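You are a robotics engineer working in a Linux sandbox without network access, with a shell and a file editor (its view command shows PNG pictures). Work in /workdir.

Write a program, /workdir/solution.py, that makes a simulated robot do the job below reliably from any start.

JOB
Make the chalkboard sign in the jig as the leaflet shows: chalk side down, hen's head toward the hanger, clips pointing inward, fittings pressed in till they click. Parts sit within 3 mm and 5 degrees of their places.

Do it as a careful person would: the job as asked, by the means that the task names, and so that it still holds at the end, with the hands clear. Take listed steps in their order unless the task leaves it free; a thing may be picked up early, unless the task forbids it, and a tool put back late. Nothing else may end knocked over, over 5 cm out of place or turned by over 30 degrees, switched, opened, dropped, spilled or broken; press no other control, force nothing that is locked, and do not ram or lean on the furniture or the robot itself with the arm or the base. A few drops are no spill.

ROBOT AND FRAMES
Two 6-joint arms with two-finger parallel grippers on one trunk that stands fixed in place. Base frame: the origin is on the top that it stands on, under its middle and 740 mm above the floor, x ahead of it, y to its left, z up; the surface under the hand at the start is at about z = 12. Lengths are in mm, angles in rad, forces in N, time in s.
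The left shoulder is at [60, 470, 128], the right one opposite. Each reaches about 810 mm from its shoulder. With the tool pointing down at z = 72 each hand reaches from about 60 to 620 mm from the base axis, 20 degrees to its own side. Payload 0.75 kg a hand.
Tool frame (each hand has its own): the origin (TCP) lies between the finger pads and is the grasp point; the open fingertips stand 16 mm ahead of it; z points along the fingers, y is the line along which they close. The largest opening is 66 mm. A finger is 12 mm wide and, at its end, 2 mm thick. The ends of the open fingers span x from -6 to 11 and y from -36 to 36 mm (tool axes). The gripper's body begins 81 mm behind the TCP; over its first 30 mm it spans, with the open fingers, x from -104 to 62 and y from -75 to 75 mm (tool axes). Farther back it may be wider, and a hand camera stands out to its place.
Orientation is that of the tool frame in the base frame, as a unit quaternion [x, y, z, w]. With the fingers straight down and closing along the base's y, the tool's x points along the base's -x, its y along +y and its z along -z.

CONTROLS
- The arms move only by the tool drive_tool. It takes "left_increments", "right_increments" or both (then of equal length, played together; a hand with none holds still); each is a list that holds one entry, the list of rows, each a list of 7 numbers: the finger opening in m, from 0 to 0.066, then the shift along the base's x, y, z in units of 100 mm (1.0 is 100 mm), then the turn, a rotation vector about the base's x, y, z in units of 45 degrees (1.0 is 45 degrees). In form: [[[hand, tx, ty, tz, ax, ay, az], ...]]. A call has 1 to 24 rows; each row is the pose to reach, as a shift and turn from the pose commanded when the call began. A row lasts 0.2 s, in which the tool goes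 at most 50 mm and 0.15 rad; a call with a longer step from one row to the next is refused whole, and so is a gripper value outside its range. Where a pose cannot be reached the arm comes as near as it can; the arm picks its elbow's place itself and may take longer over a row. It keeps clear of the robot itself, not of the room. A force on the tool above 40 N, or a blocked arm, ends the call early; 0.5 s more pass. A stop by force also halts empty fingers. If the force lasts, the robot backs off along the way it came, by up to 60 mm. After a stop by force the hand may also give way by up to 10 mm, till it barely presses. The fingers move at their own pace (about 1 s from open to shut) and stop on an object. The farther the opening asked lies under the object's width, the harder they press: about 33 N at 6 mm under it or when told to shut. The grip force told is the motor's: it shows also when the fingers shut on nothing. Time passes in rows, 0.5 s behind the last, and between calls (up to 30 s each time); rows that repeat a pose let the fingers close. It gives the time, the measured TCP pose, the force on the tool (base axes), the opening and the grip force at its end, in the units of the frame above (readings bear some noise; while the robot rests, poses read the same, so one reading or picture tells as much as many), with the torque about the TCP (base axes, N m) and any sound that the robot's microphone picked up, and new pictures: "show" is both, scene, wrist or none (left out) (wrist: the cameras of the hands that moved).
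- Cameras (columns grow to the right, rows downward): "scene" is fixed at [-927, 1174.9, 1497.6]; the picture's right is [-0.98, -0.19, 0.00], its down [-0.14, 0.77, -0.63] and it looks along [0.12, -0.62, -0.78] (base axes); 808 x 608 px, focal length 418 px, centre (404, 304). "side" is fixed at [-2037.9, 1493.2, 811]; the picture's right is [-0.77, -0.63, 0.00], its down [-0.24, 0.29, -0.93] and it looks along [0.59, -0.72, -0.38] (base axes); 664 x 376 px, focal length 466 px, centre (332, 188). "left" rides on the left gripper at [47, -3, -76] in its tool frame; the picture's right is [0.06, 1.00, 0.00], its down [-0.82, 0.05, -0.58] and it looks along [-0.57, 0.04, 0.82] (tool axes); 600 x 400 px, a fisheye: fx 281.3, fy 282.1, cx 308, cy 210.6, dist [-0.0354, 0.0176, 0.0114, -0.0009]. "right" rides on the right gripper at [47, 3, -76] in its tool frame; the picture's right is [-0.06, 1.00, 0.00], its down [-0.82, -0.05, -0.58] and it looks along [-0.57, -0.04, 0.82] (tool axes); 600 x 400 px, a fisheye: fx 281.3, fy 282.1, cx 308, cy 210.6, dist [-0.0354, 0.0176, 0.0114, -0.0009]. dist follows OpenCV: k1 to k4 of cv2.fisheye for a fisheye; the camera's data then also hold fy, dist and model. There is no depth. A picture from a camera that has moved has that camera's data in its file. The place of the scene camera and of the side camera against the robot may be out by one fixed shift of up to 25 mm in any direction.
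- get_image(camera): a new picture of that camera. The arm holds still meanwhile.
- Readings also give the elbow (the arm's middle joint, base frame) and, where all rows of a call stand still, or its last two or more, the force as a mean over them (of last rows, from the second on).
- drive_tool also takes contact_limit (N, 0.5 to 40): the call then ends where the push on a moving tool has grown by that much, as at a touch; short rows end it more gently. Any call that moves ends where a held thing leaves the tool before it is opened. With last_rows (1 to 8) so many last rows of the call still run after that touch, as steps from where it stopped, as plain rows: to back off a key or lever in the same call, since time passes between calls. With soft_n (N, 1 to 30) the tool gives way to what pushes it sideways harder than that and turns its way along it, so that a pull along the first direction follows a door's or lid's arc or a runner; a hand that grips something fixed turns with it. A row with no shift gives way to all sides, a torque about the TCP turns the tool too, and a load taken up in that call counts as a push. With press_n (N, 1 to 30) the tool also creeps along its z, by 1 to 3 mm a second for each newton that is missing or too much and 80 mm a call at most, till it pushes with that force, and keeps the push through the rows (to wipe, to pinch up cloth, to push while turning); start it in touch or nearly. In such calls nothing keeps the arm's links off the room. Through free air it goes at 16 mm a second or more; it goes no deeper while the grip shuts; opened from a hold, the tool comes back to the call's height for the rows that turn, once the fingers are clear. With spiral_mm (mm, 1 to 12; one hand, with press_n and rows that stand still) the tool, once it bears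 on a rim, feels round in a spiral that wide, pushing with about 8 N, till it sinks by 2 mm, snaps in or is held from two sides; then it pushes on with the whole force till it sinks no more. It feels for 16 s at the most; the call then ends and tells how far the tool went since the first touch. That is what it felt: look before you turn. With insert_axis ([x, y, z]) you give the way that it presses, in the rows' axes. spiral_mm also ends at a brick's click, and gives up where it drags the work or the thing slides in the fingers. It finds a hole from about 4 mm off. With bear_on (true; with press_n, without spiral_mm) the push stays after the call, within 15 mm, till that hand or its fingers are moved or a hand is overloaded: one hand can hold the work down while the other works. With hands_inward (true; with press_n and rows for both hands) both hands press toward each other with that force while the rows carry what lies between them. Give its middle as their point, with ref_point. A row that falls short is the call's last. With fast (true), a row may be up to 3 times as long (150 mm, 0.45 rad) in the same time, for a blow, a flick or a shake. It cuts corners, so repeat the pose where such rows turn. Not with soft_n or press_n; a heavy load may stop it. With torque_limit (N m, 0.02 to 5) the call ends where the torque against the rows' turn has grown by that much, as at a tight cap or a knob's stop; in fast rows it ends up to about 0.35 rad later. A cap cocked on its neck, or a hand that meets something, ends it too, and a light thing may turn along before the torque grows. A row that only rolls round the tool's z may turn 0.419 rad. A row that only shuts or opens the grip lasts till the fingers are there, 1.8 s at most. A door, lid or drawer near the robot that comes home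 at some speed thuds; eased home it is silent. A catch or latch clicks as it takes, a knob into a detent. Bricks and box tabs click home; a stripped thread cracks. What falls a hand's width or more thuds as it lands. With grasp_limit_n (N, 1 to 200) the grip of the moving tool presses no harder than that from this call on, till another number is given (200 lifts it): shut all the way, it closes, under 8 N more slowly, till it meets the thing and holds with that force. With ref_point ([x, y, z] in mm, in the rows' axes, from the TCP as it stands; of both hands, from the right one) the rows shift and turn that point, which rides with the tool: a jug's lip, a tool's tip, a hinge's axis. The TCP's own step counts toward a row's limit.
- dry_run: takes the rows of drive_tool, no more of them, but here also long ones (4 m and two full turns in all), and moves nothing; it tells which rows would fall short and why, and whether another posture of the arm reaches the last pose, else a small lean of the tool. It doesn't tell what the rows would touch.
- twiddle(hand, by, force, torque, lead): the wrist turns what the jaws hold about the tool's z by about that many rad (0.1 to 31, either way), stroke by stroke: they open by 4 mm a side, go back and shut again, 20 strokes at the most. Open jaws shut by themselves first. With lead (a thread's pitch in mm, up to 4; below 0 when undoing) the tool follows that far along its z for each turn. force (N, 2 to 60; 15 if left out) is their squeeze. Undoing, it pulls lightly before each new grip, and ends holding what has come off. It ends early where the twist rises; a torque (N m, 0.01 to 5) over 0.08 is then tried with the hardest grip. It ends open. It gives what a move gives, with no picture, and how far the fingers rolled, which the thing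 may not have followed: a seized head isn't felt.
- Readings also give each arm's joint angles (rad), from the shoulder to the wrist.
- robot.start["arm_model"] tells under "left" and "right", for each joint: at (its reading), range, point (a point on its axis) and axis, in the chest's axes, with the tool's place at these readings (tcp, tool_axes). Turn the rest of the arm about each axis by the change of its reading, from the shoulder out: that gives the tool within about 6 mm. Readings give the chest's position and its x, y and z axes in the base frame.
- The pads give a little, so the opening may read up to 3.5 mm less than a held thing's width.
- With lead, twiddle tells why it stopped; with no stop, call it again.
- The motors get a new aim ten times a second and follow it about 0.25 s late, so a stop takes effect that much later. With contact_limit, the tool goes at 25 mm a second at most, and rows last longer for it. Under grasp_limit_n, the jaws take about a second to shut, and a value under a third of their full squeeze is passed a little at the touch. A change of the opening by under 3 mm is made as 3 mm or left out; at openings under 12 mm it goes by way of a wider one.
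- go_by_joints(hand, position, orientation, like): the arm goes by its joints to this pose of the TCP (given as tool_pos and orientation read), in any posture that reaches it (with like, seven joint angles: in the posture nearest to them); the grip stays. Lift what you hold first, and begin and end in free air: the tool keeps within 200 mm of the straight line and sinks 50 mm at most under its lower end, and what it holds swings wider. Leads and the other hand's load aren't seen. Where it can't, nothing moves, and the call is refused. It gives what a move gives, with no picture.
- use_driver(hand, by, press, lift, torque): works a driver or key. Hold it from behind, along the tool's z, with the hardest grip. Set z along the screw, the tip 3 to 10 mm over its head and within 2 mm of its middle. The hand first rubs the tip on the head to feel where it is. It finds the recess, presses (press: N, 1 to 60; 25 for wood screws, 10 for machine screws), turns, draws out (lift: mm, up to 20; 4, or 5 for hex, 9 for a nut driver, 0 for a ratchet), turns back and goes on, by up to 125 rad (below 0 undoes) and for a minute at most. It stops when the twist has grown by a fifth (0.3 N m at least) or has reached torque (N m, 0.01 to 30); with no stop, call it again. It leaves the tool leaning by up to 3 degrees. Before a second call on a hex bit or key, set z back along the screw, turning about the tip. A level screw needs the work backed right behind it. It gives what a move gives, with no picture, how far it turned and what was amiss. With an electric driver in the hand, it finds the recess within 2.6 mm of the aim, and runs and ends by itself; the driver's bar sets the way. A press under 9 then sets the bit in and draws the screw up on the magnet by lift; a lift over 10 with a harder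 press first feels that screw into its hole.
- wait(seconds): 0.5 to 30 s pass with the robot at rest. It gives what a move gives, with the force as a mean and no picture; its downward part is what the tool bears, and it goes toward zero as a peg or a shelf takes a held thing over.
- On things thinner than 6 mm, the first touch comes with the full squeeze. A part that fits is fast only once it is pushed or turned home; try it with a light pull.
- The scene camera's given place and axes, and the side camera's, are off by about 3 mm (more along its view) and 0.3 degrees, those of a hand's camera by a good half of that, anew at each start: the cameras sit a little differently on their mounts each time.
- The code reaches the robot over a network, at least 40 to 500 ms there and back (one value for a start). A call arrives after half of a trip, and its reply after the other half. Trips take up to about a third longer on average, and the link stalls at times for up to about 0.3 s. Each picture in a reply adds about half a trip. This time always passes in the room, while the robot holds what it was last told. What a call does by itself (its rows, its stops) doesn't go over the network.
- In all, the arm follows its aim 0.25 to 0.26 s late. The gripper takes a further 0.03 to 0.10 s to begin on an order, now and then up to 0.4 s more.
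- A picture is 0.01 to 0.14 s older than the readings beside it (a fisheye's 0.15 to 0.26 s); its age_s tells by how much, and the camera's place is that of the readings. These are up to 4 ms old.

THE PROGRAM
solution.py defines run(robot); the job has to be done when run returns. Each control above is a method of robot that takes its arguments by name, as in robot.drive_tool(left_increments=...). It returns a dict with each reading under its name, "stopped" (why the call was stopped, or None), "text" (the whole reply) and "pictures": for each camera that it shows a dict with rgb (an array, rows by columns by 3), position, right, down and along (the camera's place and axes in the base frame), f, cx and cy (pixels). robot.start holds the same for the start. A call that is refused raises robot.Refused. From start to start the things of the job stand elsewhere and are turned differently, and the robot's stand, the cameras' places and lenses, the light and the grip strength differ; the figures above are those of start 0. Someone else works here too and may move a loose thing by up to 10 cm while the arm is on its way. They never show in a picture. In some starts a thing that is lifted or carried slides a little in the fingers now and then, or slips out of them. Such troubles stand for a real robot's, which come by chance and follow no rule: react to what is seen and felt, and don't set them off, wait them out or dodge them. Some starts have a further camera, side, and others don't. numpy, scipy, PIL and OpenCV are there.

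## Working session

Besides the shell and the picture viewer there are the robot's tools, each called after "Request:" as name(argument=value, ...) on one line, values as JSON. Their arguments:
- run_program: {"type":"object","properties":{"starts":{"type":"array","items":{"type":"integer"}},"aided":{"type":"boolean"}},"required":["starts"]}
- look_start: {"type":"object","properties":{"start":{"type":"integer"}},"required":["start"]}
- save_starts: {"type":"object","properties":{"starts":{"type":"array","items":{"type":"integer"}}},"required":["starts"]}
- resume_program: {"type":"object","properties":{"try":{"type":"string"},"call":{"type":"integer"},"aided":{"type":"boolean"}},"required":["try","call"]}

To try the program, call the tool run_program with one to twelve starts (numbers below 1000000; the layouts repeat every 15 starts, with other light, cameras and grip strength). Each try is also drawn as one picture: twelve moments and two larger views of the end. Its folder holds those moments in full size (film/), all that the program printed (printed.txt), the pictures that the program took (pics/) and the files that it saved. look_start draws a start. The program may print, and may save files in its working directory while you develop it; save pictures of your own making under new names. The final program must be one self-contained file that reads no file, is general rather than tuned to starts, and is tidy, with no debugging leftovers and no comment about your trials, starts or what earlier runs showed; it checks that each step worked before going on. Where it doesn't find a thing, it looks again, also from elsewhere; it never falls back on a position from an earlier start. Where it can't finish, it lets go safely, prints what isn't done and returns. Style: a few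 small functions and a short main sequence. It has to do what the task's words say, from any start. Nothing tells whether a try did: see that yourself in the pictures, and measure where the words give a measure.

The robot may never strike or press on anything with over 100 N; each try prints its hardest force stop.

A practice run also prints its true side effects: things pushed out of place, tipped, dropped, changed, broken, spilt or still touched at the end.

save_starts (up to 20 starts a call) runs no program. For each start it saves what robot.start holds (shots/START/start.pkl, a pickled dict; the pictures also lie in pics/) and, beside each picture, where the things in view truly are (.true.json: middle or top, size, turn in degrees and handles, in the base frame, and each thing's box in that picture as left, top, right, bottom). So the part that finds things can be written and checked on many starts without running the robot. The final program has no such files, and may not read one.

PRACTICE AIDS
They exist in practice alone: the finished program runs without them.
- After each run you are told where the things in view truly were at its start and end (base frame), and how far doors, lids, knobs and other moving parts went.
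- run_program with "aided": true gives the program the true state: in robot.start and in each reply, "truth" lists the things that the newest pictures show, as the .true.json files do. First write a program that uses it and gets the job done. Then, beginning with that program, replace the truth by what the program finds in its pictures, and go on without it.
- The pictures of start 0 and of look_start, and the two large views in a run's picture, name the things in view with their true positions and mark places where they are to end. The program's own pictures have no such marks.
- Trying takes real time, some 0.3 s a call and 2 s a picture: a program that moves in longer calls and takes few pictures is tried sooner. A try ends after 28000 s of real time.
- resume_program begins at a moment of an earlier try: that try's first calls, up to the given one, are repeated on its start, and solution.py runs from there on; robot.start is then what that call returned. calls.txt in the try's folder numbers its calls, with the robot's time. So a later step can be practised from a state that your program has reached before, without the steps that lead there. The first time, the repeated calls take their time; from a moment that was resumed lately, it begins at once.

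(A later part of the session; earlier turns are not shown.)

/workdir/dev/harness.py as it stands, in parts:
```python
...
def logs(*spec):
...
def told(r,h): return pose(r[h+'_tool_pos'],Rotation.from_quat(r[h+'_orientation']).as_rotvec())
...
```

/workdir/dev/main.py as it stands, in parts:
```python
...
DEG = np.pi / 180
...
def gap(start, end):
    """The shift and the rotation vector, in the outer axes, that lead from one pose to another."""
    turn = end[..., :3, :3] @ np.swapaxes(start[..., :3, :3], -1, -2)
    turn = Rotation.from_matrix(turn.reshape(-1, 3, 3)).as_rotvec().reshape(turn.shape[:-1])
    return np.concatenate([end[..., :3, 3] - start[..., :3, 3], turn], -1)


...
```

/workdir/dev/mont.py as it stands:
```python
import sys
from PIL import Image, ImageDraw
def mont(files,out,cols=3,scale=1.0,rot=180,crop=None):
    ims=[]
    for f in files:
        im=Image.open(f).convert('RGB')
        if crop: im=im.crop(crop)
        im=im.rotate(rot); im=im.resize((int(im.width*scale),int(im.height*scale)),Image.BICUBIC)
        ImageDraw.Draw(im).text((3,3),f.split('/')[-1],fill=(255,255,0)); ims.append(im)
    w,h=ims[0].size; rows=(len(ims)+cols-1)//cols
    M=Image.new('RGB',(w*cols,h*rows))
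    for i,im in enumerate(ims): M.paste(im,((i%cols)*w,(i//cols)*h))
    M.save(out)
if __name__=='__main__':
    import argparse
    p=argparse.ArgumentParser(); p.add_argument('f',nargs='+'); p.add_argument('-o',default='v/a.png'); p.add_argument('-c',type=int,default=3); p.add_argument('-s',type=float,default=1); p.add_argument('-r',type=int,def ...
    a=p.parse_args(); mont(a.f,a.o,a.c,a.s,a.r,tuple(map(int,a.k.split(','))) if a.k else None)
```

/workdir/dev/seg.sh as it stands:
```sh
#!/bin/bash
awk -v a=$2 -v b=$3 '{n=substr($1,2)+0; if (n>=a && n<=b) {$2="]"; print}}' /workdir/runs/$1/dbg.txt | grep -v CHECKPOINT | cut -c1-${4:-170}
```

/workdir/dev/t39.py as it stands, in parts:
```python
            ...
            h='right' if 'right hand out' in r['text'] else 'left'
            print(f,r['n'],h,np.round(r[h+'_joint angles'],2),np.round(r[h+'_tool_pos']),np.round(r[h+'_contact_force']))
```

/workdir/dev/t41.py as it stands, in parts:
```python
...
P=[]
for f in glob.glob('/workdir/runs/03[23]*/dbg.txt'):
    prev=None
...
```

```bash
cd /workdir && python3 dev/sum.py '038*' 2>&1 | cut -c1-420
```

```text
038_start30 
 long rail@90: e68 L38[20>20] t76 e59(1.4,-0.6) e85 L38[0>0] t75 e66(0.8,-0.3)
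 hanger rail@154: e85 L38[0>0] t73 e66(0.4,0.0)
 short rail@186: e65 L38[5>5] t73 e71(1.5,-0.6)
 joiner@217: e89 R13[30>30] t84 + squared + p24 SNAP@252; e64 R13[15>15] t79 + p24 SNAP@286; e84 L38[0>0] t81 + SNAP@312; e79 R13[0>0]S t76 e71 L38[0>0] t79 + squared + SNAP@368;
 chalkboard@376: e75 R4[70>74] t75 e81 e80(1.2,-0.5)
 clip@413: e67 R3[30>30]S t70 e64 R16[45>45] t60 + SNAP@450; e76 R16[5>5]S t74 e58 L16[50>40] t54 + SNAP@495; e61 R16[5>5]S t64 e59 L16[50>40] t65 h27{-2.5,0.0,0} h28{-2.5,0.0,0} e70 L16[50>40] t63 + SNAP@573; e58 R3[0>0]S t29 h41{-1.8,0.2,-0} e68 L16[8>5]S t56 e67 L16[55>35] t52 + SNAP@639;
 hanger@647: e59 R54[30>30]S t58 e53 L54[0>0] t55 + SNAP@689;
038_start31 
 long rail@91: e84 L38[0>0] t75 e66(2.0,-0.7) e70 L38[15>15] t69 e65(1.4,-0.9)
 short rail@155: e80
 hanger rail@161: e79 L38[0>0] t74 e68(1.1,-0.6)
 short rail@196: e83 L38[35>35] t67 e72(2.3,-0.6)
 joiner@237: e74 R13[30>30] t80 + squared + SNAP@262; e85 R38[5>5] t83 drawn + SNAP@297; e83 R13[40>40] t76 + SNAP@325; e82 L38[0>0] t76 + SNAP@352;
 chalkboard@360: e70 R4[70>74] t63 e82 e90(0.7,-0.3)
 clip@394: e61 R16[45>45] t27 + SNAP@415; e69 R23[15>15]S t71 e76 L16[40>50] t66 + SNAP@470; e63 R16[5>5]S t69 e64 R16[50>40] t56 + SNAP@518; e74 R16[5>5]S t59 e61 L16[50>40] t46 + SNAP@566;
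 hanger@574: e59 R12[19>25]S t58 e60 L54[0>0] t46 + SNAP@615;
038_start33 
 long rail@92: e64 L38[1>0] t68 e61(1.0,0.1) e66 L38[5>5] t73 e65(0.8,-0.2)
 hanger rail@157: e75 L38[10>10] t68 e66(0.6,-0.4)
 short rail@192: e75 L38[35>35] t58 e68(1.4,0.2)
 joiner@223: e81 R13[30>30] t72 + squared miss + SNAP@256; e80 R13[10>10] t83 + SNAP@278; e74 R13[1>5] t82 drawn miss miss h40{1.7,-0.1,0} e81 R13[5>5] t70 miss miss h37{-2.4,0.4,0} e84 R13[22>10] t65 miss drawn miss drawn drawn + h45{-2.7,-0.1,-0} h43{-2.8,-0.0,-0} e84 R13[22>0] t81 miss miss miss miss miss miss miss drawn miss miss miss e72 R38[7>5] t80 miss miss miss miss miss miss miss miss miss miss miss e82 R38
 chalkboard@765: e61 R4[50>77] t56 e88 e83(1.4,-0.1)
 clip@804: e74 R3[20>20]S t47 e74 L16[45>45] t54 h27{-1.2,-0.1,0} + SNAP@842; e48 R3[25>25]S t43 h03{-5.0,0.0,0} e57 R16[45>45] t56 + SNAP@888; e72 R16[5>5]S t69 e63 R16[50>40] t56 + SNAP@937; e66 R3[20>20]S t61 e69 L16[50>40] t50 h30{-2.0,0.1,-0} h31{-2.0,0.1,-0} e67 L16[5>5]S t64 e60 L16[50>40] t56 + SNAP@1029;
 hanger@1037: e62 R54[35>35] t48 + p24 SNAP@1068;
038_start36 
 long rail@90: e77 L38[15>15] t12 !!92:the long rail is not where it was; e72 L38[20>20] t79 e67(1.5,-0.5) e79 L38[0>0] t70 e64(0.9,-0.2)
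 short rail@162: e73
 hanger rail@168: e74 L38[0>0] t65 e66(0.8,-1.1)
 short rail@202: e78 L38[5>5] t56 e64(1.6,0.1)
 joiner@235: e72 R13[25>25] t76 + squared + SNAP@265; e72 R38[12>20]S t76 e77 L38[45>45] t74 + SNAP@317; e80 L38[5>5] t86 + squared + SNAP@351; e75 R13[25>25] t80 + SNAP@377;
 chalkboard@386: e69 R4[70>74] t55 e75 e76(1.8,1.6)
 clip@423: e59 R3[15>15]S t57 e71 R16[45>45] t54 h39{-2.1,0.0,-0} e62 R16[9>5]S t55 e65 L16[50>40] t54 + SNAP@514; e58 R23[10>10]S t53 e70 R16[45>45] t62 + SNAP@561; e55 R16[5>5]S t63 e66 L16[50>40] t53 + SNAP@612; p24 e64 R3[45>45]S t54 h09{0.2,0.0,0} e59 L14[55>35] t57 + SNAP@660;
 hanger@669: e55 R54[25>25]S t60 e59 L54[0>0] t53 + SNAP@712;
038_start38 
 long rail@92: e67 L38[1>nan] t76 e61(0.4,0.1)
 short rail@122: e74
 long rail@128: e68 L38[10>10] t85 e58(0.8,-0.1)
 hanger rail@162: e71 L38[0>nan] t49 e50(0.9,-0.2)
 short rail@191: e68 L38[0>nan] t70 e58(1.5,2.3)
 joiner@220: e80 R38[25>25] t87 drawn + SNAP@245; e75 L38[10>10] t74 + squared + squared + squared + SNAP@297; p24 e78 L13[30>30] t80 drawn + SNAP@330; e80 L38[0>nan] t70 + SNAP@354;
 chalkboard@363: e60 R4[60>75] t55 e77 e79(1.4,0.8)
 clip@396: e57 L16[45>45] t38 + SNAP@411; e53 L16[5>5]S t63 e56 L16[50>40] t44 + SNAP@456; e58 R3[0>nan]S t46 e62 R16[48>40] t50 h60{-2.2,0.2,1} h61{-2.1,-0.1,1} e63 R16[45>45] t52 h39{-2.4,0.1,0} h47{-2.5,0.1,0} e69 R16[5>5]S t55 e55 R16[14>10]S t50 e64 R16[45>45] t57 + SNAP@596; e58 R16[5>5]S t56 e63 L16[50>40] t54 + SNAP@643;
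 hanger@651: e55 R54[15>15]S t58 e54 L54[5>5] t37 + SNAP@689;
038_start39 
 long rail@90: e81 L38[0>0] t76 e65(1.4,-1.1) e86 L38[15>15] t79 e63(0.8,-1.3)
 hanger rail@152: e85 L38[0>0] t77 e71(1.4,-0.7)
 short rail@180: e81 L38[35>35] t65 e62(1.4,0.3)
 joiner@219: e76 R38[0>0] t79 + squared + SNAP@239; e84 R38[25>25] t00 !!249:the joiner is not where it was; e06 e79 R13[25>25]kS t80 e77 L38[0>0] t80 drawn + squared h47{1.8,0.2,0} h44{1.7,0.2,-0} e86 L13[nan>0] t80 + SNAP@350; e82 R38[12>0] t82 drawn h52{1.7,0.3,-1} h46{1.7,0.3,-1} e74 R38[5>5]S t69 e70 L38[45>45] t79 miss miss miss miss miss miss miss miss miss miss miss e76 L38[45>45] t82 miss miss miss miss miss
```

```bash
cd /workdir && dev/seg.sh 038_start39 219 560 130 | grep -vE 'settle|approach|misfit' | head -90
```

```text
[219 ] examine joiner <[ 212.3 -140.4 9.9] [-7.9 -0. 0. ]> 0.76 [ 0.21 1.49 -1.86 9.9 -2.24 -0.16]
[219 ] plan joiner 2.29 1.60 6 8 1 38 0.19 lean (0.00 0.00) [0. 0. 0.] <[266.5 -84.1 34. ] [-45.2 0. 0. ]>
[221 ] take [-0.01 0.12 -0.03 0.01 -0.01 0.24] 0.79
[224 ] gripped 38 36.70 32.20 [-0.13 1.69 0.56 -0.01 -0.14 0.29]
[227 ] hold [ 0.17 0.04 0.09 0. 0.09 -0.07] 0.52 36.70
[227 ] holes [-0.75 1.75] [-1.5 0.5] [0.93 0.84] pitch 24.40
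[230 ] fed True [ 0. 0. -3.32] [ 0.36 -0.39 3.26 0.27 0.01 -0.45] (-1.10 -1.40 2.10)
[231 ] squared (0.20 3.20 2.40)
[234 ] hold [ 0.12 0.05 0.06 0.01 0.11 -0.14] 0.57 36.70
[234 ] holes [-0.5 -0.75] [-0.25 0.25] [0.87 0.8 ] pitch 23.48
[237 ] fed True [0. 0. 2.15] [ 0.27 -0.41 4.27 0.68 -0.1 -0.04] (0.40 0.50 3.10)
[238 ] press 8 [-0.19 -0.6 0.74 0.72 -0.23 2.06] (1.90 4.40 16.90) 36.70
[239 ] NOTE heard: snap
[239 ] press 17 [-0.36 -0.52 -0.76 0.72 -0.24 2.15] (-0.90 -1.30 19.10) 36.70
[247 ] examine joiner <[ 190. -400.9 9.3] [-75.7 0. -0. ]> 0.84 [ 0.43 0.59 0.37 1.1 -2.46 -0.2 ]
[247 ] plan joiner 2.64 1.70 2 6 1 38 0.39 lean (25.00 25.00) [0. 0. 0.] <[434.5 -84.8 34. ] [44.8 0. 0. ]>
[249 ] take [0. 0. 0. 0. 0. 0.] 0.00
[249 ] TROUBLE the joiner is not where it was
[255 ] examine joiner <[ 200.9 -392.7 12.9] [ -9.8 12. -11.6]> 0.06 [10.91 8.24 3.64 -0.41 17.56 66.55]
[265 ] spot joiner [ 204.33 -484.93 11.73] <[ 204.6 -483.9 9.9] [-79. -1.3 0.4]> 0.66
[271 ] examine joiner <[ 204.1 -483.9 9.8] [-79.8 0. -0. ]> 0.79 [-0.52 -0.01 -0.11 1.19 0.67 -0.86]
[271 ] plan joiner 7.67 5.59 9 6 1 13 0.30 lean (25.00 25.00) [-0.45 0. -0.25] <[152. 0. 10.] [90. 0. 0.]>
[273 ] take [ 0.65 0.2 -0.05 0.01 0.02 0.55] 0.80
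[276 ] gripped 13 12.10 32.20 [ 0.1 -0.22 0.08 -0.06 0.14 0.16]
[280 ] hold [-1.41 0.08 -0.34 0.02 0.41 0.1 ] 0.56 12.10
[290 ] examine joiner <[151.7 1.3 9.6] [-90.5 -0. -0. ]> 0.77 [ -0.94 1. 0.54 -0.19 -0.13 179.58]
[290 ] plan joiner 1.79 1.50 5 6 0 38 0.19 lean (0.00 0.00) [0. 0. 0.] <[267.5 143.9 34. ] [-135.2 0. 0. ]>
[295 ] take [ 0.58 -0.52 -0.11 0. -0.03 0.14] 0.80
[300 ] gripped 38 36.70 33.10 [ 1.46 -0.66 1.38 -0.02 -0.03 -0.31]
[303 ] hold [-0.2 0.02 0.37 -0.03 -0.03 0.29] 0.61 36.70
[303 ] holes [0. 0.] [ 0. -1.75] [0.85 0.97] pitch 25.26
[309 ] drawn [-1.98 -1.02 -6.26 -0.18 0.17 0.61] [-0.67 -0.74 0. ] (4.10 0.70 3.40)
[313 ] hold [-0.19 0. 0.37 -0.03 -0.03 0.21] 0.62 36.70
[313 ] holes [-2.5 0. ] [-0.5 -1.5] [0.89 0.97] pitch 23.77
[317 ] fed True [0. 0. 5.96] [ 0.89 -0.7 5.11 -0.12 -0.68 0.14] (0.30 0.90 10.40)
[318 ] squared (-1.60 2.70 4.30)
[321 ] hold [ 1.77 -0.03 0.19 0.01 0.04 -0.17] 0.47 36.70
[321 ] holes [-0.5 0. ] [ 0. -0.25] [0.84 0.97] pitch 23.83
[323 ] hold [ 1.7 -0.03 0.17 0.01 -0.01 -0.13] 0.44 36.70
[335 ] examine joiner <[153.8 0.5 8.8] [89.9 -0. -0. ]> 0.86 [ 1.57 0.12 -4.75 0.93 -1.24 -179.86]
[335 ] plan joiner 2.09 1.52 4 6 0 13 0.49 lean (nan 0.00) [0. 0. 0.] <[267.5 143.9 34. ] [44.8 0. 0. ]>
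[338 ] take [-0.27 -0.14 -0.02 0.01 -0.01 0.1 ] 0.80
[342 ] gripped 13 11.90 33.10 [ 0.6 -0.13 0.99 0.49 -0.16 0.01]
[345 ] hold [-0.15 0.04 0.25 -0.01 0.18 -0.18] 0.65 11.70
[345 ] holes [ 0.5 -0.25] [-0.25 -0.5 ] [1.19 1.17] pitch 23.29
[348 ] fed True [0. 0. 0.86] [-0.69 -0.53 4.32 -0.4 0.32 0.18] (0.30 -0.90 3.60)
[349 ] press 8 [-0.95 -0.22 -0.12 -0.13 0.3 0.89] (-0.40 2.10 9.20) 11.70
[350 ] NOTE heard: snap
[350 ] press 17 [-0.63 -0.47 -1.11 -0.28 0.35 1.01] (0.30 0.90 19.70) 11.70
[359 ] examine joiner <[ 391.9 -426.5 12.2] [-92.5 11.9 0.9]> 0.82 [ 0.81 -0.06 -1.07 2.07 36.42 -175.42]
[359 ] plan joiner 2.48 1.81 3 4 1 38 0.75 lean (11.98 0.00) [0. 0. 0.] <[434.5 -84.8 34. ] [-135.2 0. 0. ]>
[361 ] take [-0.13 0.03 0.06 -0.01 -0.01 -0.01] 0.82
[364 ] gripped 38 36.70 33.10 [ 0.65 -0.19 0.07 0. 0.1 0.71]
[367 ] hold [ 0.05 0.06 -0.2 0.04 -0.21 -0.45] 0.74 36.70
[367 ] holes [0.5 2.25] [-0.5 0.75] [0.67 0.81] pitch 25.77
[373 ] drawn [-0.09 -2.84 -1.05 -0.01 -0.24 -0.24] [-0.7 -0.71 0. ] (16.70 17.80 0.40)
[377 ] hold [ 1.73 -0.16 0.31 -0.04 -0.71 0.19] 0.52 36.70
[377 ] holes [-0.25 0.25] [-0.5 0.25] [0.05 0.72] pitch 24.18
[379 ] hold [ 1.69 -0.15 0.32 -0. -0.74 -0.11] 0.46 36.70
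[391 ] examine joiner <[ 405.3 -427.4 8.3] [-98.1 -0. -90. ]> 0.74 [11.52 -0.51 -3.97 -0.56 91.43 5.68]
[391 ] plan joiner 4.82 1.61 135 4 1 38 0.00 lean (5.00 5.00) [0. 0. 0.] <[ 132. -148. 8.3] [-30. 0. -90.]>
[394 ] take [ 0.41 -0.3 0.01 0.01 -0.02 0.06] 0.69
[398 ] gripped 38 36.70 33.00 [ 0.84 0.22 1.55 0.11 0.26 -0.11]
[401 ] hold [ 0.3 0.06 0.19 0.02 -0.49 -0. ] 0.65 36.70
[411 ] examine joiner <[ 132.8 -148.1 7.8] [-30.3 0. -90. ]> 0.70 [ 0.07 -0.16 0.41 -0.37 0.12 -0.06]
[411 ] plan joiner 3.10 1.60 0 4 0 38 0.39 lean (45.00 45.00) [0. 0. 0.] <[435.5 143.2 34. ] [-45.2 0. 0. ]>
[415 ] take [ 0.39 -1.3 -0.15 -0.03 0.04 0.14] 0.79
[419 ] gripped 38 36.70 32.80 [-0.46 1.4 -0.48 0.36 0.11 -0.12]
[422 ] hold [-1.29 -0. 0.27 0.03 0.11 -0.1 ] 0.74 36.70
[422 ] holes [-0.75 -0.75] [-4. 4.] [1.08 0.02] pitch 18.37
[425 ] fed False [0. 0. 0.] [ 1.19 -0.65 9.89 0.28 -1.33 -0.14] (-3.30 2.30 12.80)
[428 ] hold [-1.08 -0.01 -0. 0.01 0.48 -0.14] 0.75 36.70
[428 ] holes [-1. -0.75] [-4. 4.] [1.05 0.03] pitch 18.55
[432 ] fed False [0. 0. 0.] [ 0.41 -1.19 10.07 -0.15 -1.06 0.25] (-2.60 -0.40 12.20)
[435 ] hold [-1.27 -0.04 0.23 0.02 0.08 -0.14] 0.74 36.70
[435 ] holes [-1. -0.75] [-4. 4.] [1.04 0.03] pitch 18.55
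[438 ] fed False [0. 0. 0.] [-0.35 0.42 9.29 -0.07 -0.8 -0.25] (-4.70 6.20 7.80)
[441 ] hold [-1.28 0. 0.27 0.04 0.15 -0.26] 0.77 36.70
[441 ] holes [-0.75 -0.75] [-4. 4.] [1.03 0.05] pitch 18.37
[446 ] fed False [0. 0. 0.] [ 0.03 -0.97 9.54 -0.38 -0.8 0.12] (-5.00 2.90 11.40)
[449 ] hold [-1.29 0.03 0.27 0.05 0.07 -0.27] 0.76 36.70
[449 ] holes [-1. -0.75] [-4. 4.] [1.07 0.05] pitch 18.55
[453 ] fed False [0. 0. 0.] [-0.28 -1.03 9.44 -0.48 -0.83 -0.28] (-5.00 3.40 13.30)
[456 ] hold [-1.27 -0.01 0.27 0.05 0.14 -0.28] 0.75 36.70
[456 ] holes [-1. -0.75] [-4. 4.] [0.99 0.06] pitch 18.55
[460 ] fed False [0. 0. 0.] [-0.25 -0.17 9.27 -0.16 -1.2 0.03] (-3.00 1.20 11.70)
[463 ] hold [-1.28 0.04 0.28 0.04 0.18 -0.26] 0.73 36.70
[463 ] holes [-1. -0.75] [-4. 4.] [1.03 0.07] pitch 18.55
[468 ] fed False [0. 0. 0.] [ 0.21 -0.4 9.34 -0.37 -0.94 -0.02] (-3.60 1.00 10.20)
[471 ] hold [-1.27 -0.03 0.25 0.04 0.12 -0.23] 0.71 36.70
```

```bash
cd /workdir && dev/seg.sh 038_start33 285 760 110 | grep -E 'holes|plan|drawn|press|NOTE' | awk 'NR<40 || NR>52'
```

```text
[286 ] plan joiner 2.49 1.80 3 4 1 13 0.49 lean (1.37 5.00) [0. 0. 0.] <[386.5 -85.9 34. ] [-135.3 0. 0. ]>
[297 ] holes [0.25 0.75] [-0.5 0. ] [0.95 1.13] pitch 25.06
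[303 ] drawn [-1.23 -1.22 -7.05 -0.02 -0.02 -0.35] [-0.71 -0.7 0. ] (12.60 14.40 -0.40)
[307 ] holes [ 4. -4.] [-1.25 -0.25] [0.17 1.15] pitch 25.88
[315 ] holes [ 2. -2.25] [-1. 0.] [1.15 1.22] pitch 24.83
[323 ] holes [ 1.75 -1. ] [-1. 0.5] [1.16 1.18] pitch 25.08
[336 ] plan joiner 2.70 1.92 2 4 1 13 0.49 lean (5.00 5.00) [0. 0. 0.] <[386.5 -85.9 34. ] [44.7 0. 0. ]>
[345 ] holes [-1.5 -0.75] [ 0.75 -2.5 ] [1.24 1.13] pitch 24.53
[353 ] holes [-1. 0.] [ 0.5 -1. ] [1.21 1.13] pitch 24.43
[364 ] holes [-1.25 0. ] [ 0.25 -0.25] [1.12 1.2 ] pitch 24.92
[376 ] plan joiner 3.06 2.37 3 4 1 13 0.49 lean (22.42 10.00) [0. 0. 0.] <[386.5 -85.9 34. ] [-135.3 0. 0. ]>
[387 ] holes [ 0. -0.5] [-1.25 -0.25] [1.18 1.12] pitch 24.73
[396 ] holes [0.5 0. ] [-1. 0.25] [1.25 1.2 ] pitch 24.92
[402 ] drawn [ 0.83 0.56 -5.69 -0.33 -0.02 -0.42] [0.74 0.67 0. ] (-8.40 -9.00 1.90)
[406 ] holes [0.5 0. ] [-1. 0.25] [1.21 1.26] pitch 24.92
[415 ] holes [-1.5 1.75] [-1. 0.] [1.19 1.19] pitch 24.93
[421 ] drawn [-3.11 -0.65 -0.09 0.24 -0.24 0.24] [-0.66 -0.75 0. ] (6.70 8.90 -0.50)
[425 ] holes [-1.75 1.75] [-1.25 0. ] [1.21 1.22] pitch 24.93
[430 ] drawn [ 2.94 3.29 -0.55 1.03 -0.76 -0.36] [0.66 0.75 0. ] (-5.60 -7.20 0.10)
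[434 ] holes [-0.5 2.5] [0.25 1. ] [1.19 1.24] pitch 24.57
[439 ] press 8 [-1.89 0.86 3.77 0.45 -0.84 3.43] (1.40 0.70 17.00) 11.90
[440 ] press 17 [-1.7 0.62 2.98 0.58 -1.17 3.58] (3.00 4.00 27.30) 11.90
[443 ] holes [-0.25 0. ] [-1. 0.25] [1.23 1.2 ] pitch 24.37
[456 ] plan joiner 3.01 2.32 3 4 1 13 1.05 lean (21.59 0.00) [0. 0. 0.] <[386.5 -85.9 34. ] [-135.3 0. 0. ]>
[466 ] holes [-0.5 0.25] [-1.25 0.5 ] [1.23 1.12] pitch 24.37
[476 ] holes [-1.5 1.25] [-0.75 0.25] [1.2 1.11] pitch 24.20
[485 ] holes [-2. 2.] [-1.25 0.25] [1.15 1.18] pitch 24.76
[493 ] holes [-2. 2.] [-1. 0.] [1.18 1.19] pitch 24.79
[503 ] holes [-2. 2.] [-1. 0.] [1.16 1.11] pitch 24.79
[513 ] holes [-2. 1.5] [-1. 0.25] [1.12 1.13] pitch 24.22
[520 ] holes [-0.75 0.5 ] [-1.25 0.25] [1.23 1.28] pitch 24.53
[528 ] holes [-0.5 1. ] [-1.25 0.25] [1.22 1.1 ] pitch 25.06
[535 ] drawn [ 0.8 1.53 -4.86 -0.16 -0.08 -0.04] [0.71 0.7 0. ] (-5.40 -6.60 2.70)
[539 ] holes [-0.75 1.5 ] [-1.5 1. ] [1.19 1.23] pitch 24.89
[548 ] holes [-1.25 0.5 ] [-1. -0.25] [1.18 1.28] pitch 24.36
[557 ] holes [-2. 1.25] [-1. 0.] [1.13 1.23] pitch 24.22
[576 ] plan joiner 3.46 2.48 3 4 1 38 0.95 lean (7.07 5.00) [0. 0. 0.] <[386.5 -85.9 34. ] [-135.3 0. 0. ]>
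[584 ] holes [-3. 1.75] [-1.25 0.75] [1.09 1.2 ] pitch 23.54
[591 ] holes [-4. 4.] [-4. 4.] [0.32 0.94] pitch 24.00
[706 ] press 17 [-0.7 0.03 -1.24 -0.3 -0.04 -0.82] (-2.40 -1.50 21.30) 36.90
[714 ] plan joiner 2.19 1.50 0 2 0 38 0.19 lean (0.00 0.00) [0. 0. 0.] <[387.5 142.1 34. ] [-45.3 0. 0. ]>
[726 ] holes [-1.25 0.25] [-0.25 -0.75] [0.87 0.86] pitch 25.41
[734 ] drawn [ 1.12 -1.38 -6.29 -0.32 -0.27 0.08] [ 0.7 -0.71 0. ] (-8.10 7.70 -0.60)
[738 ] holes [-1. 0.] [ 0. -1.] [0.89 0.81] pitch 25.41
[744 ] drawn [-0.77 1.63 -4.25 -0.06 -0.36 0.04] [-0.7 0.71 0. ] (11.60 -10.70 1.30)
[748 ] holes [-1.25 0.25] [-1. 0.] [0.85 0.86] pitch 24.35
[755 ] press 8 [-0.93 0.56 -0.08 -0.47 -0.04 0.24] (-1.90 0.80 13.80) 36.90
[756 ] NOTE heard: snap
[756 ] press 17 [-0.53 0.32 -1.26 -0.62 0.01 0.25] (-0.30 -0.10 18.60) 36.90
```

```bash
cd /workdir && dev/seg.sh 038_start39 367 383 130; dev/seg.sh 038_start33 297 323 130;  dev/seg.sh 038_start33 466 503 130; rm -f v/a.png; python3 dev/mont.py runs/038_start39/dbg/0{367,377,422}_hold.png runs/038_start33/dbg/0{297,307,591}_hold.png -c 3 -s 0.75 -r 0
```

```text
[367 ] hold [ 0.05 0.06 -0.2 0.04 -0.21 -0.45] 0.74 36.70
[367 ] holes [0.5 2.25] [-0.5 0.75] [0.67 0.81] pitch 25.77
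[368 ] settle 0 [ 1.11 -0.52 -5.72 -0.45 0.53 -0.05] (15.60 17.60 0.40)
[369 ] settle 1 [-0.3 -0.72 -0.72 -0.46 0.53 -0.02] (5.00 4.90 -2.50)
[370 ] settle 2 [-0.21 -0.42 -0.67 -0.45 0.27 -0.17] (15.40 16.60 0.00)
[371 ] approach [ 0.41 -0.94 4.29 -0.19 -0.05 -0.15] (13.80 14.10 3.10)
[372 ] approach [ 0.39 -1.01 4.17 -0.02 -0.24 -0.19] (12.80 13.80 5.40)
[373 ] drawn [-0.09 -2.84 -1.05 -0.01 -0.24 -0.24] [-0.7 -0.71 0. ] (16.70 17.80 0.40)
[377 ] hold [ 1.73 -0.16 0.31 -0.04 -0.71 0.19] 0.52 36.70
[377 ] holes [-0.25 0.25] [-0.5 0.25] [0.05 0.72] pitch 24.18
[379 ] hold [ 1.69 -0.15 0.32 -0. -0.74 -0.11] 0.46 36.70
[380 ] settle 0 [ 0.12 0.61 1.66 0.06 -0.11 -0.05] (1.20 0.60 8.20)
[381 ] approach [ 1.55 -1.37 1.97 -0.01 -0.19 -0.53] (0.50 -1.00 9.80)
[382 ] approach [ 1.55 -0.53 1.15 -0.02 -0.41 -0.57] (0.40 0.00 13.10)
[297 ] hold [ 0.26 0.13 -0.36 0.04 0.04 0.13] 0.67 11.90
[297 ] holes [0.25 0.75] [-0.5 0. ] [0.95 1.13] pitch 25.06
[298 ] settle 0 [ 0.17 -0.76 -0.66 -0.15 0.31 0.12] (0.60 0.50 2.80)
[299 ] settle 1 [-0.33 -0.66 -0.15 -0.1 0.21 0.12] (0.90 -0.80 3.10)
[300 ] settle 2 [-0.84 0.34 0.63 0.06 0.4 0.1 ] (-0.40 0.90 4.30)
[301 ] settle 3 [ 0.26 0.64 -0.06 -0.27 0.25 -0.35] (1.10 0.90 3.20)
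[302 ] approach [-0.13 0.34 0.33 -0.26 0.25 -0.37] (0.90 1.90 2.90)
[303 ] drawn [-1.23 -1.22 -7.05 -0.02 -0.02 -0.35] [-0.71 -0.7 0. ] (12.60 14.40 -0.40)
[307 ] hold [ 0.11 0.19 -0.17 0.05 -0.2 0.16] 0.69 11.90
[307 ] holes [ 4. -4.] [-1.25 -0.25] [0.17 1.15] pitch 25.88
[308 ] settle 0 [-0.5 0.47 3.96 0.58 -0.43 -0.01] (-1.10 -0.30 3.50)
[309 ] settle 1 [ 0.69 0.07 0.46 0.73 -0.49 0.15] (-2.10 -0.70 4.00)
[310 ] settle 2 [-0.61 -0.22 0.46 0.68 -0.39 0.26] (0.10 1.50 2.70)
[311 ] approach [-3.33 3.12 6.15 1.12 -0.58 0.79] (-2.90 -0.20 10.00)
[312 ] approach [-3.84 4.23 5.25 1.22 -0.79 0.79] (-3.00 0.20 12.50)
[312 ] fed False [0. 0. 0.] [-3.59 4.59 9.23 1.22 -0.79 0.79] (-3.00 0.20 12.50)
[315 ] hold [ 0.4 0.16 -0.41 0.04 -0. 0.18] 0.56 11.90
[315 ] holes [ 2. -2.25] [-1. 0.] [1.15 1.22] pitch 24.83
[316 ] settle 0 [-1.79 -0.59 1.3 -0.13 -0.2 0.26] (-0.30 1.40 2.90)
[317 ] settle 1 [-0.5 0.11 -1.31 0.25 -0.18 -0.19] (0.70 1.80 3.10)
[318 ] settle 2 [ 0.21 0.2 0.8 -0.13 -0.2 0.26] (0.10 1.10 3.40)
[319 ] approach [-1.11 1.43 9.2 0.35 -0.52 0.54] (-5.00 -2.90 17.90)
[320 ] approach [-1.82 2.85 7.81 0.57 -0.81 0.69] (-4.00 -1.80 19.40)
[320 ] fed False [ 0. 0. -8.56] [-1.57 3.01 11.78 0.57 -0.81 0.69] (-4.00 -1.80 19.40)
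[323 ] hold [ 1.71 0.15 -0.08 0.06 0.34 0.19] 0.40 11.90
[323 ] holes [ 1.75 -1. ] [-1. 0.5] [1.16 1.18] pitch 25.08
[466 ] hold [ 0.11 0.1 0.06 0.04 -0.13 0.29] 0.68 11.90
[466 ] holes [-0.5 0.25] [-1.25 0.5 ] [1.23 1.12] pitch 24.37
[467 ] settle 0 [-0.65 -0.75 0.07 0.21 0. -0.28] (1.30 0.20 3.30)
[468 ] settle 1 [-0.46 -0.06 1.56 0.32 0.05 -0.28] (0.30 0.40 4.00)
[469 ] settle 2 [-0.45 -1.06 -1.14 -0.34 0.14 0.08] (-2.10 -1.20 2.00)
[470 ] settle 3 [ 0.44 0.85 0.57 0.05 -0.19 0.08] (1.60 0.30 3.10)
[471 ] settle 4 [ 0.54 0.04 0.07 0. -0.09 -0.07] (0.70 0.80 3.10)
[472 ] approach [-1.26 1.17 5.07 0.2 -0.25 0.1 ] (-1.50 0.80 10.20)
[473 ] approach [-1.16 1.37 4.87 0.2 -0.25 0.25] (-1.90 -0.50 15.00)
[473 ] fed False [ 0. 0. -1.66] [-1.07 1.42 8.85 0.2 -0.25 0.25] (-1.90 -0.50 15.00)
[476 ] hold [ 0.2 0.13 0.03 0.04 -0.05 0.21] 0.71 11.90
[476 ] holes [-1.5 1.25] [-0.75 0.25] [1.2 1.11] pitch 24.20
[477 ] settle 0 [-1.91 0.79 0.19 0.43 -0.03 0.24] (1.00 1.70 3.50)
[478 ] settle 1 [ 0.39 -1.73 -1.21 0.17 -0.02 -0.02] (-0.60 0.60 3.90)
[479 ] settle 2 [ 0.09 -0.93 -0.02 0.64 0.06 -0.02] (0.40 0.60 3.60)
[480 ] settle 3 [ 0.49 0.27 0.79 0.18 -0.02 0.12] (0.40 0.60 3.50)
[481 ] approach [-0.82 1.2 9.1 0.63 -0.45 0.25] (-1.70 0.30 17.50)
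[482 ] approach [-1.32 1.4 8.6 0.58 -0.34 0.4 ] (-3.80 -2.70 20.50)
[482 ] fed False [0. 0. 2.93] [-1.19 1.56 12.55 0.58 -0.34 0.4 ] (-3.80 -2.70 20.50)
[485 ] hold [ 0.51 0.17 -0.26 0.05 0.28 0.11] 0.64 11.90
[485 ] holes [-2. 2.] [-1.25 0.25] [1.15 1.18] pitch 24.76
[486 ] settle 0 [-1.35 1.16 -0.44 0.48 0.07 0.03] (-0.30 0.10 3.80)
[487 ] settle 1 [ 0.55 -0.35 0.78 0.32 -0.13 0.18] (0.50 0.70 3.40)
[488 ] settle 2 [-0.15 0.25 -0.14 0.63 0.02 0.03] (1.40 0.40 3.50)
[489 ] approach [-1.15 0.67 9.06 0.84 -0.14 0.2 ] (-1.80 -1.30 17.40)
[490 ] approach [-1.35 0.68 8.27 0.78 -0.29 0.2 ] (-8.90 -8.20 16.40)
[490 ] fed False [0. 0. 4.1] [-1.25 0.91 12.22 0.78 -0.29 0.2 ] (-8.90 -8.20 16.40)
[493 ] hold [ 0.32 0.18 -0.04 0.04 0.08 0.02] 0.70 11.90
[493 ] holes [-2. 2.] [-1. 0.] [1.18 1.19] pitch 24.79
[494 ] settle 0 [-2.17 2.26 -0.35 -0.08 0.12 0.12] (-2.20 -1.30 2.60)
[495 ] settle 1 [-0.57 0.64 -0.05 0.32 0.06 0.13] (0.10 1.10 3.90)
[496 ] settle 2 [-0.37 0.54 1.06 0.22 0.01 0.13] (0.10 0.40 4.00)
[497 ] settle 3 [-1.26 0.64 1.05 0.12 0.22 0.02] (0.40 0.60 3.10)
[498 ] settle 4 [ 0.44 -0.26 -0.05 0.07 0.06 0.13] (1.20 0.30 3.30)
[499 ] approach [-0.37 0.76 10.07 0.52 -0.35 0.14] (-1.80 -2.10 16.50)
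[500 ] approach [-0.67 1.56 9.56 0.63 -0.3 0.24] (-2.30 -0.80 19.80)
[500 ] fed False [0. 0. 4.91] [-0.57 1.75 13.52 0.63 -0.3 0.24] (-2.30 -0.80 19.80)
[503 ] hold [ 0.07 0.11 0.1 0.02 -0.04 0.27] 0.73 11.90
[503 ] holes [-2. 2.] [-1. 0.] [1.16 1.11] pitch 24.79
```

View /workdir/v/a.png

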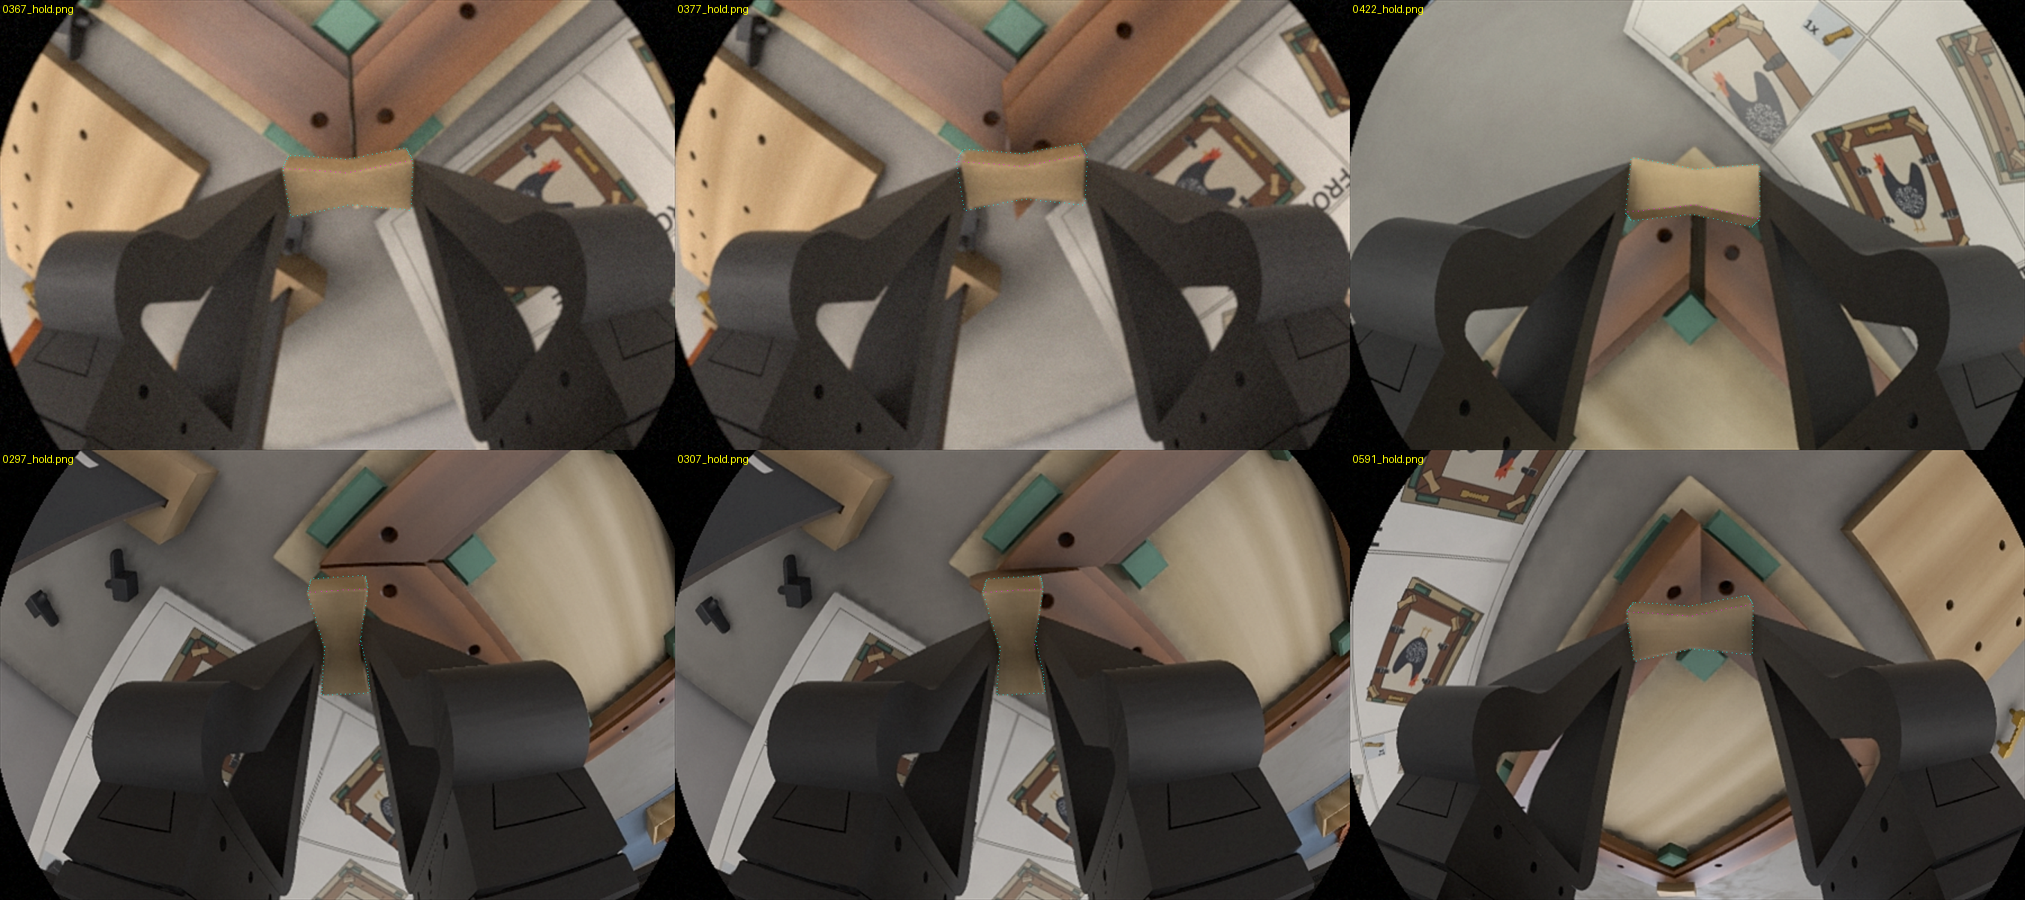

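```bash
cd /workdir && cat > dev/t43.py <<'E'
from harness import *
import re
u=np.repeat([1,DEG],3)
for d in sorted(glob.glob('/workdir/runs/03[1238]_*')):
    f=d.split('/')[-1]; ns=[int(l[1:].split()[0]) for l in open(d+'/dbg.txt') if '] drawn' in l][:3]
    if not ns: continue
    L={r['n']:r for r in logs((f,9999))}
    for n in ns:
        h=list(L[n]['call'][1])[0].split('_')[0]; T0=told(L[n-1],h)
        print(f,n,h,'q3 %.2f'%L[n][h+'_joint angles'][3],*[str((gap(T0,told(L[k],h)))[:3].round(1)) for k in (n,n+1,n+2)])
E
cd dev; python3 t43.py; cd ..; grep -h -A6 '] drawn' runs/03[1238]_*/dbg.txt | grep -E 'holes' | sed 's/.*pitch//' | tr '\n' ' '; python3 - <<'E'
import glob,re
R=[]
for f in glob.glob('/workdir/runs/03[1238]_*/dbg.txt'):
    if 'start39' in f or 'start33' in f: continue
    p=None
    for l in open(f):
        if '] holes' in l: p=float(l.split('pitch')[1])
        if '] fed' in l and 20<p<30: R.append((p,'True' in l))
        if '] drawn' in l: R.append((p,None))
import numpy as np
for lo in np.arange(22.4,26.6,.3): print('%.1f'%lo,[sum(1 for p,s in R if lo<=p<lo+.3 and s is k) for k in (True,False,None)])
E
```

```text
031_start17 298 right q3 1.66 [ 1.2 -2.5 -1.9] [ 1.2 -2.6 -1.7] [ 1.6 -1.7 15.6]
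031_start18 311 right q3 1.20 [-1.5 -1.2 -2.4] [-1.5 -1.3 -2.2] [-1.6 -1.8 13.7]
031_start19 347 right q3 1.35 [ 1.8  0.9 -0.3] [ 1.5  0.3 -0.3] [ 1.5 -0.5 16.1]
031_start19 355 right q3 0.63 [-0.2 -1.7  0.2] [-0.3 -1.7  0.6] [-0.7 -1.4 25.9]
032_start20 352 right q3 0.68 [-1.4 -1.7 -0.7] [-1.3 -1.7 -0.6] [-1.4 -2.1 25.1]
032_start22 351 right q3 0.59 [-1.4 -1.6 -1.3] [-1.5 -1.9 -1.1] [-1.9 -3.1 16.6]
032_start23 348 right q3 1.31 [ 1.3  0.8 -0.7] [ 1.4  0.9 -0.8] [ 1.6  1.3 12.4]
032_start24 300 right q3 0.58 [-0.6 -1.6 -0.2] [-0.4 -2.   0.5] [-0.2 -2.1 24.4]
032_start25 289 right q3 0.66 [-1.1 -2.7 -0.6] [-1.  -3.2  0.1] [-1.2 -3.7 21.2]
032_start25 394 left q3 1.57 [ 0.9 -1.5 -1.2] [ 1.1 -1.5 -1.2] [-1.7 -1.9 14.8]
032_start25 403 left q3 1.04 [-1.5  1.4 -2.4] [-1.7  1.6 -1.9] [-2.9  1.5 15.1]
033_start35 278 right q3 1.37 [ 1.4  1.1 -0.5] [ 1.7  1.  -0.6] [ 1.1  0.1 15.6]
033_start35 287 right q3 0.66 [-0.8 -3.7 -2.1] [-0.9 -4.  -1.6] [-0.5 -4.8 21.1]
033_start35 382 left q3 1.51 [ 1.4 -2.   0.1] [ 1.8 -2.   0.3] [ 2.3 -3.9 19. ]
038_start31 287 right q3 0.53 [-2.1 -2.6 -3.5] [-1.7 -2.5 -2.1] [-2.6 -2.7 19.6]
038_start33 303 right q3 1.10 [-1.1 -1.6 -2.4] [-1.3 -1.6 -3. ] [-1.1 -1.8 10.6]
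038_start33 402 right q3 1.68 [ 0.9  0.8 -0.7] [ 1.   0.9 -0.6] [ 0.9 -0.3 16. ]
038_start33 421 right q3 1.22 [-2.8 -2.3 -2. ] [-2.8 -2.5 -1.8] [-2.6 -3.  14.3]
038_start38 235 right q3 1.31 [ 0.5 -1.2 -1.9] [ 0.6 -1.7 -2.6] [ 1.1 -2.3 13.1]
038_start38 319 left q3 2.34 [1.1 1.8 0.1] [1.1 1.9 0.2] [ 1.6  0.6 19.9]
038_start39 309 left q3 1.89 [-1.7 -0.6 -0.9] [-1.7 -0.6 -1.1] [-1.8 -0.2 19.7]
038_start39 373 right q3 0.60 [-0.5 -1.9 -0.2] [-0.3 -2.2 -0.2] [ 0.  -2.2 24.4]
038_start39 1144 left q3 1.50 [ 0.8 -0.3 -1.6] [ 0.9 -0.3 -1.7] [ 0.4 -0.1 16.1]
 23.31  23.34  24.90  24.53  24.72  23.87  24.89  23.49  24.53  25.24  24.01  25.97  23.66  24.18  23.31  25.88  24.92  24.93  24.57  24.89  25.41  24.35  23.48  24.35  23.77  24.18  26.29  26.01  24.83  25.11  26.08  25.11  25.49  26.80  26.19  26.70  25.29  25.95  25.91 22.4 [0, 0, 0]
22.7 [0, 0, 0]
23.0 [3, 0, 0]
23.3 [15, 5, 0]
23.6 [27, 13, 0]
23.9 [12, 9, 0]
24.2 [8, 3, 0]
24.5 [12, 11, 0]
24.8 [3, 0, 1]
25.1 [0, 0, 5]
25.4 [0, 0, 5]
25.7 [0, 0, 5]
26.0 [0, 0, 0]
26.3 [0, 0, 0]
26.6 [0, 0, 1]
```

```bash
cd /workdir && python3 - <<'E'
import glob,re
import numpy as np
for f in sorted(glob.glob('/workdir/runs/03[1238]_*/dbg.txt')):
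    out=[];kind=None
    for l in open(f):
        if '] plan' in l:
            kind=l.split('] plan')[1].split()[0]; m=re.search(r'<\[([^\]]*)\] \[([^\]]*)\]',l); p=np.array(m[1].split(),float); yaw=np.radians(float(m[2].split()[0])); side=l.split('] plan')[1].split()[5]
            if kind=='joiner' and p[2]>30: out.append('|%s(%d,%d)'%('LR'[int(side)],p[0],p[1]))
        if kind!='joiner': continue
        if '] holes' in l:
            a,b,c=[np.array(x.split(),float) for x in re.findall(r'\[([^\]]*)\]',l)[1:4]]
            u=np.array([np.cos(yaw),np.sin(yaw)]); d=24*u+b-a
            out.append('%.1f/%.0f'%(np.linalg.norm(d),np.degrees(np.arctan2(u[0]*d[1]-u[1]*d[0],u@d))) if c.min()>.35 else '?')
        if '] drawn' in l: out.append('D')
        if '] squared' in l: out.append('Q')
    print(f[14:25],' '.join(out)[:230])
E
```

```text
031_start17 |L(434,147) 23.9/5 |R(267,-81) 25.2/-1 D 23.3/2 23.5/3 |L(266,146) 24.6/2 |R(435,-80) 23.8/1 23.7/2
031_start18 |L(219,142) 23.6/-5 |R(218,-85) 23.7/-4 |R(386,-85) 25.3/-3 D 23.3/-3 |R(387,142) 24.2/-3
031_start19 |L(436,138) 24.7/7 24.7/7 24.7/7 24.7/7 |R(434,-89) 25.6/0 D 24.9/3 D 24.5/-0 |L(268,140) 24.2/2 |R(266,-88) 23.8/-0
031_start23 
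032_start20 |L(431,144) 23.6/5 Q 23.7/2 |L(263,144) 23.5/1 |R(431,-84) 25.9/-0 D 24.7/-2 |R(263,-83) 23.8/-2
032_start21 |L(440,238) 24.5/0 |L(272,240) 24.1/-3 Q 23.6/1 |R(269,12) 24.2/-1 23.6/1 23.6/1 23.8/0 23.8/0 24.0/1 24.0/0 24.2/0 23.5/0 23.8/0 24.0/0 |R(269,12) 24.0/0 |R(437,10) 24.2/1
032_start22 |R(264,-84) 24.0/-3 Q 23.5/1 |R(432,-83) 25.2/1 D 23.9/-4 Q 23.7/-3 |L(431,144) 24.9/-0 |L(263,143) 24.0/1
032_start23 |R(217,69) 24.7/-1 23.8/-1 |L(384,298) 23.7/4 Q 23.9/3 |L(216,297) 23.9/3 Q 23.5/0 |R(385,70) 25.6/-0 D 24.9/0
032_start24 |R(266,-84) |R(266,-84) 23.7/-1 |R(434,-84) 25.2/0 D 23.5/-2 |R(267,143) 24.2/2 |L(435,143) 24.7/-2
032_start25 |R(264,-84) 24.0/-3 Q 23.8/1 |R(432,-84) 25.8/3 D 24.5/-0 |R(264,143) 24.5/2 |L(432,143) 25.8/1 D 25.2/0 D 24.0/2 23.8/2
033_start26 |L(432,-82) 23.1/-0 |R(264,-82) 23.6/-1 23.8/-1 23.8/-2 |L(431,145) 24.0/2 23.8/1 |L(263,145) 24.2/3 Q 23.5/-0
033_start27 |R(266,-81) 24.0/-2 |R(265,146) 23.8/0 |R(434,-81) 24.4/-0 |L(433,146) 24.5/-0
033_start28 |L(431,145) 24.0/1 |L(263,145) 23.5/-1 |R(263,-83) 23.8/-1 |R(431,-82) 24.7/1 24.7/1 24.4/1 23.6/1 23.8/0 23.8/1
033_start29 |R(224,-87) 24.2/-1 |R(393,140) 23.3/1 23.1/1 |R(392,-87) 24.6/-3 23.8/-2 |L(225,140) 24.5/1
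033_start35 |R(431,-83) 26.7/1 D 26.0/3 D 23.7/-2 |R(263,-83) 24.0/-3 Q 23.3/-0 |L(431,144) 25.6/-0 D 24.2/-0 |L(263,144) 24.5/0 24.4/1 24.5/-0
033_start37 |L(432,143) 23.6/5 Q ? |R(265,-84) 23.5/-2 |R(433,-84) 24.5/-2 |L(264,143) 23.8/1
038_start30 |R(271,16) 24.3/-5 Q 23.5/2 |R(439,16) ? |L(439,244) 24.5/-0 |L(271,244) 23.9/3 Q 23.5/-0
038_start31 |R(267,-82) 23.9/-5 Q 23.5/1 |R(435,-80) 25.8/2 D 23.3/-3 |R(265,145) 24.6/2 |L(433,147) 24.9/-2
038_start33 |R(219,142) 23.3/-3 Q 23.5/1 23.1/1 |R(218,-85) 23.5/-1 |R(386,-85) 25.1/0 D ? 24.8/-9 25.1/-7 |R(386,-85) 24.5/-7 24.4/-4 24.9/-3 |R(386,-85) 24.7/-2 24.9/-3 D 24.9/-3 24.9/4 D 24.9/4 D 24.6/4 24.4/-2 |R(386,-85) 24.4/-2 24.2/3 2
038_start36 |R(268,12) 23.9/-4 Q 23.5/2 |L(439,238) 23.6/2 |L(271,240) 24.6/4 Q 23.6/1 |R(436,10) 24.4/-2
038_start38 |R(217,69) 25.4/1 D 23.5/1 |L(383,298) 23.7/3 Q 24.4/4 Q 24.2/4 Q 23.8/0 |L(215,297) 25.4/2 D 24.4/-0 |L(385,70) 24.4/2
038_start39 |R(266,-84) 24.4/-3 Q 23.5/2 |R(434,-84) |L(267,143) 25.3/3 D 23.8/6 Q 23.8/1 |L(267,143) 23.3/1 |R(434,-84) 25.8/1 D ? |L(435,143) ? ? ? ? ? ? ? ? ? ? ? |L(435,143) ? ? ? ? ? ? ? ? ? ? ? |L(435,143) ? ? ? ? ? ? ? ? ? ? ? |L(435,1
```

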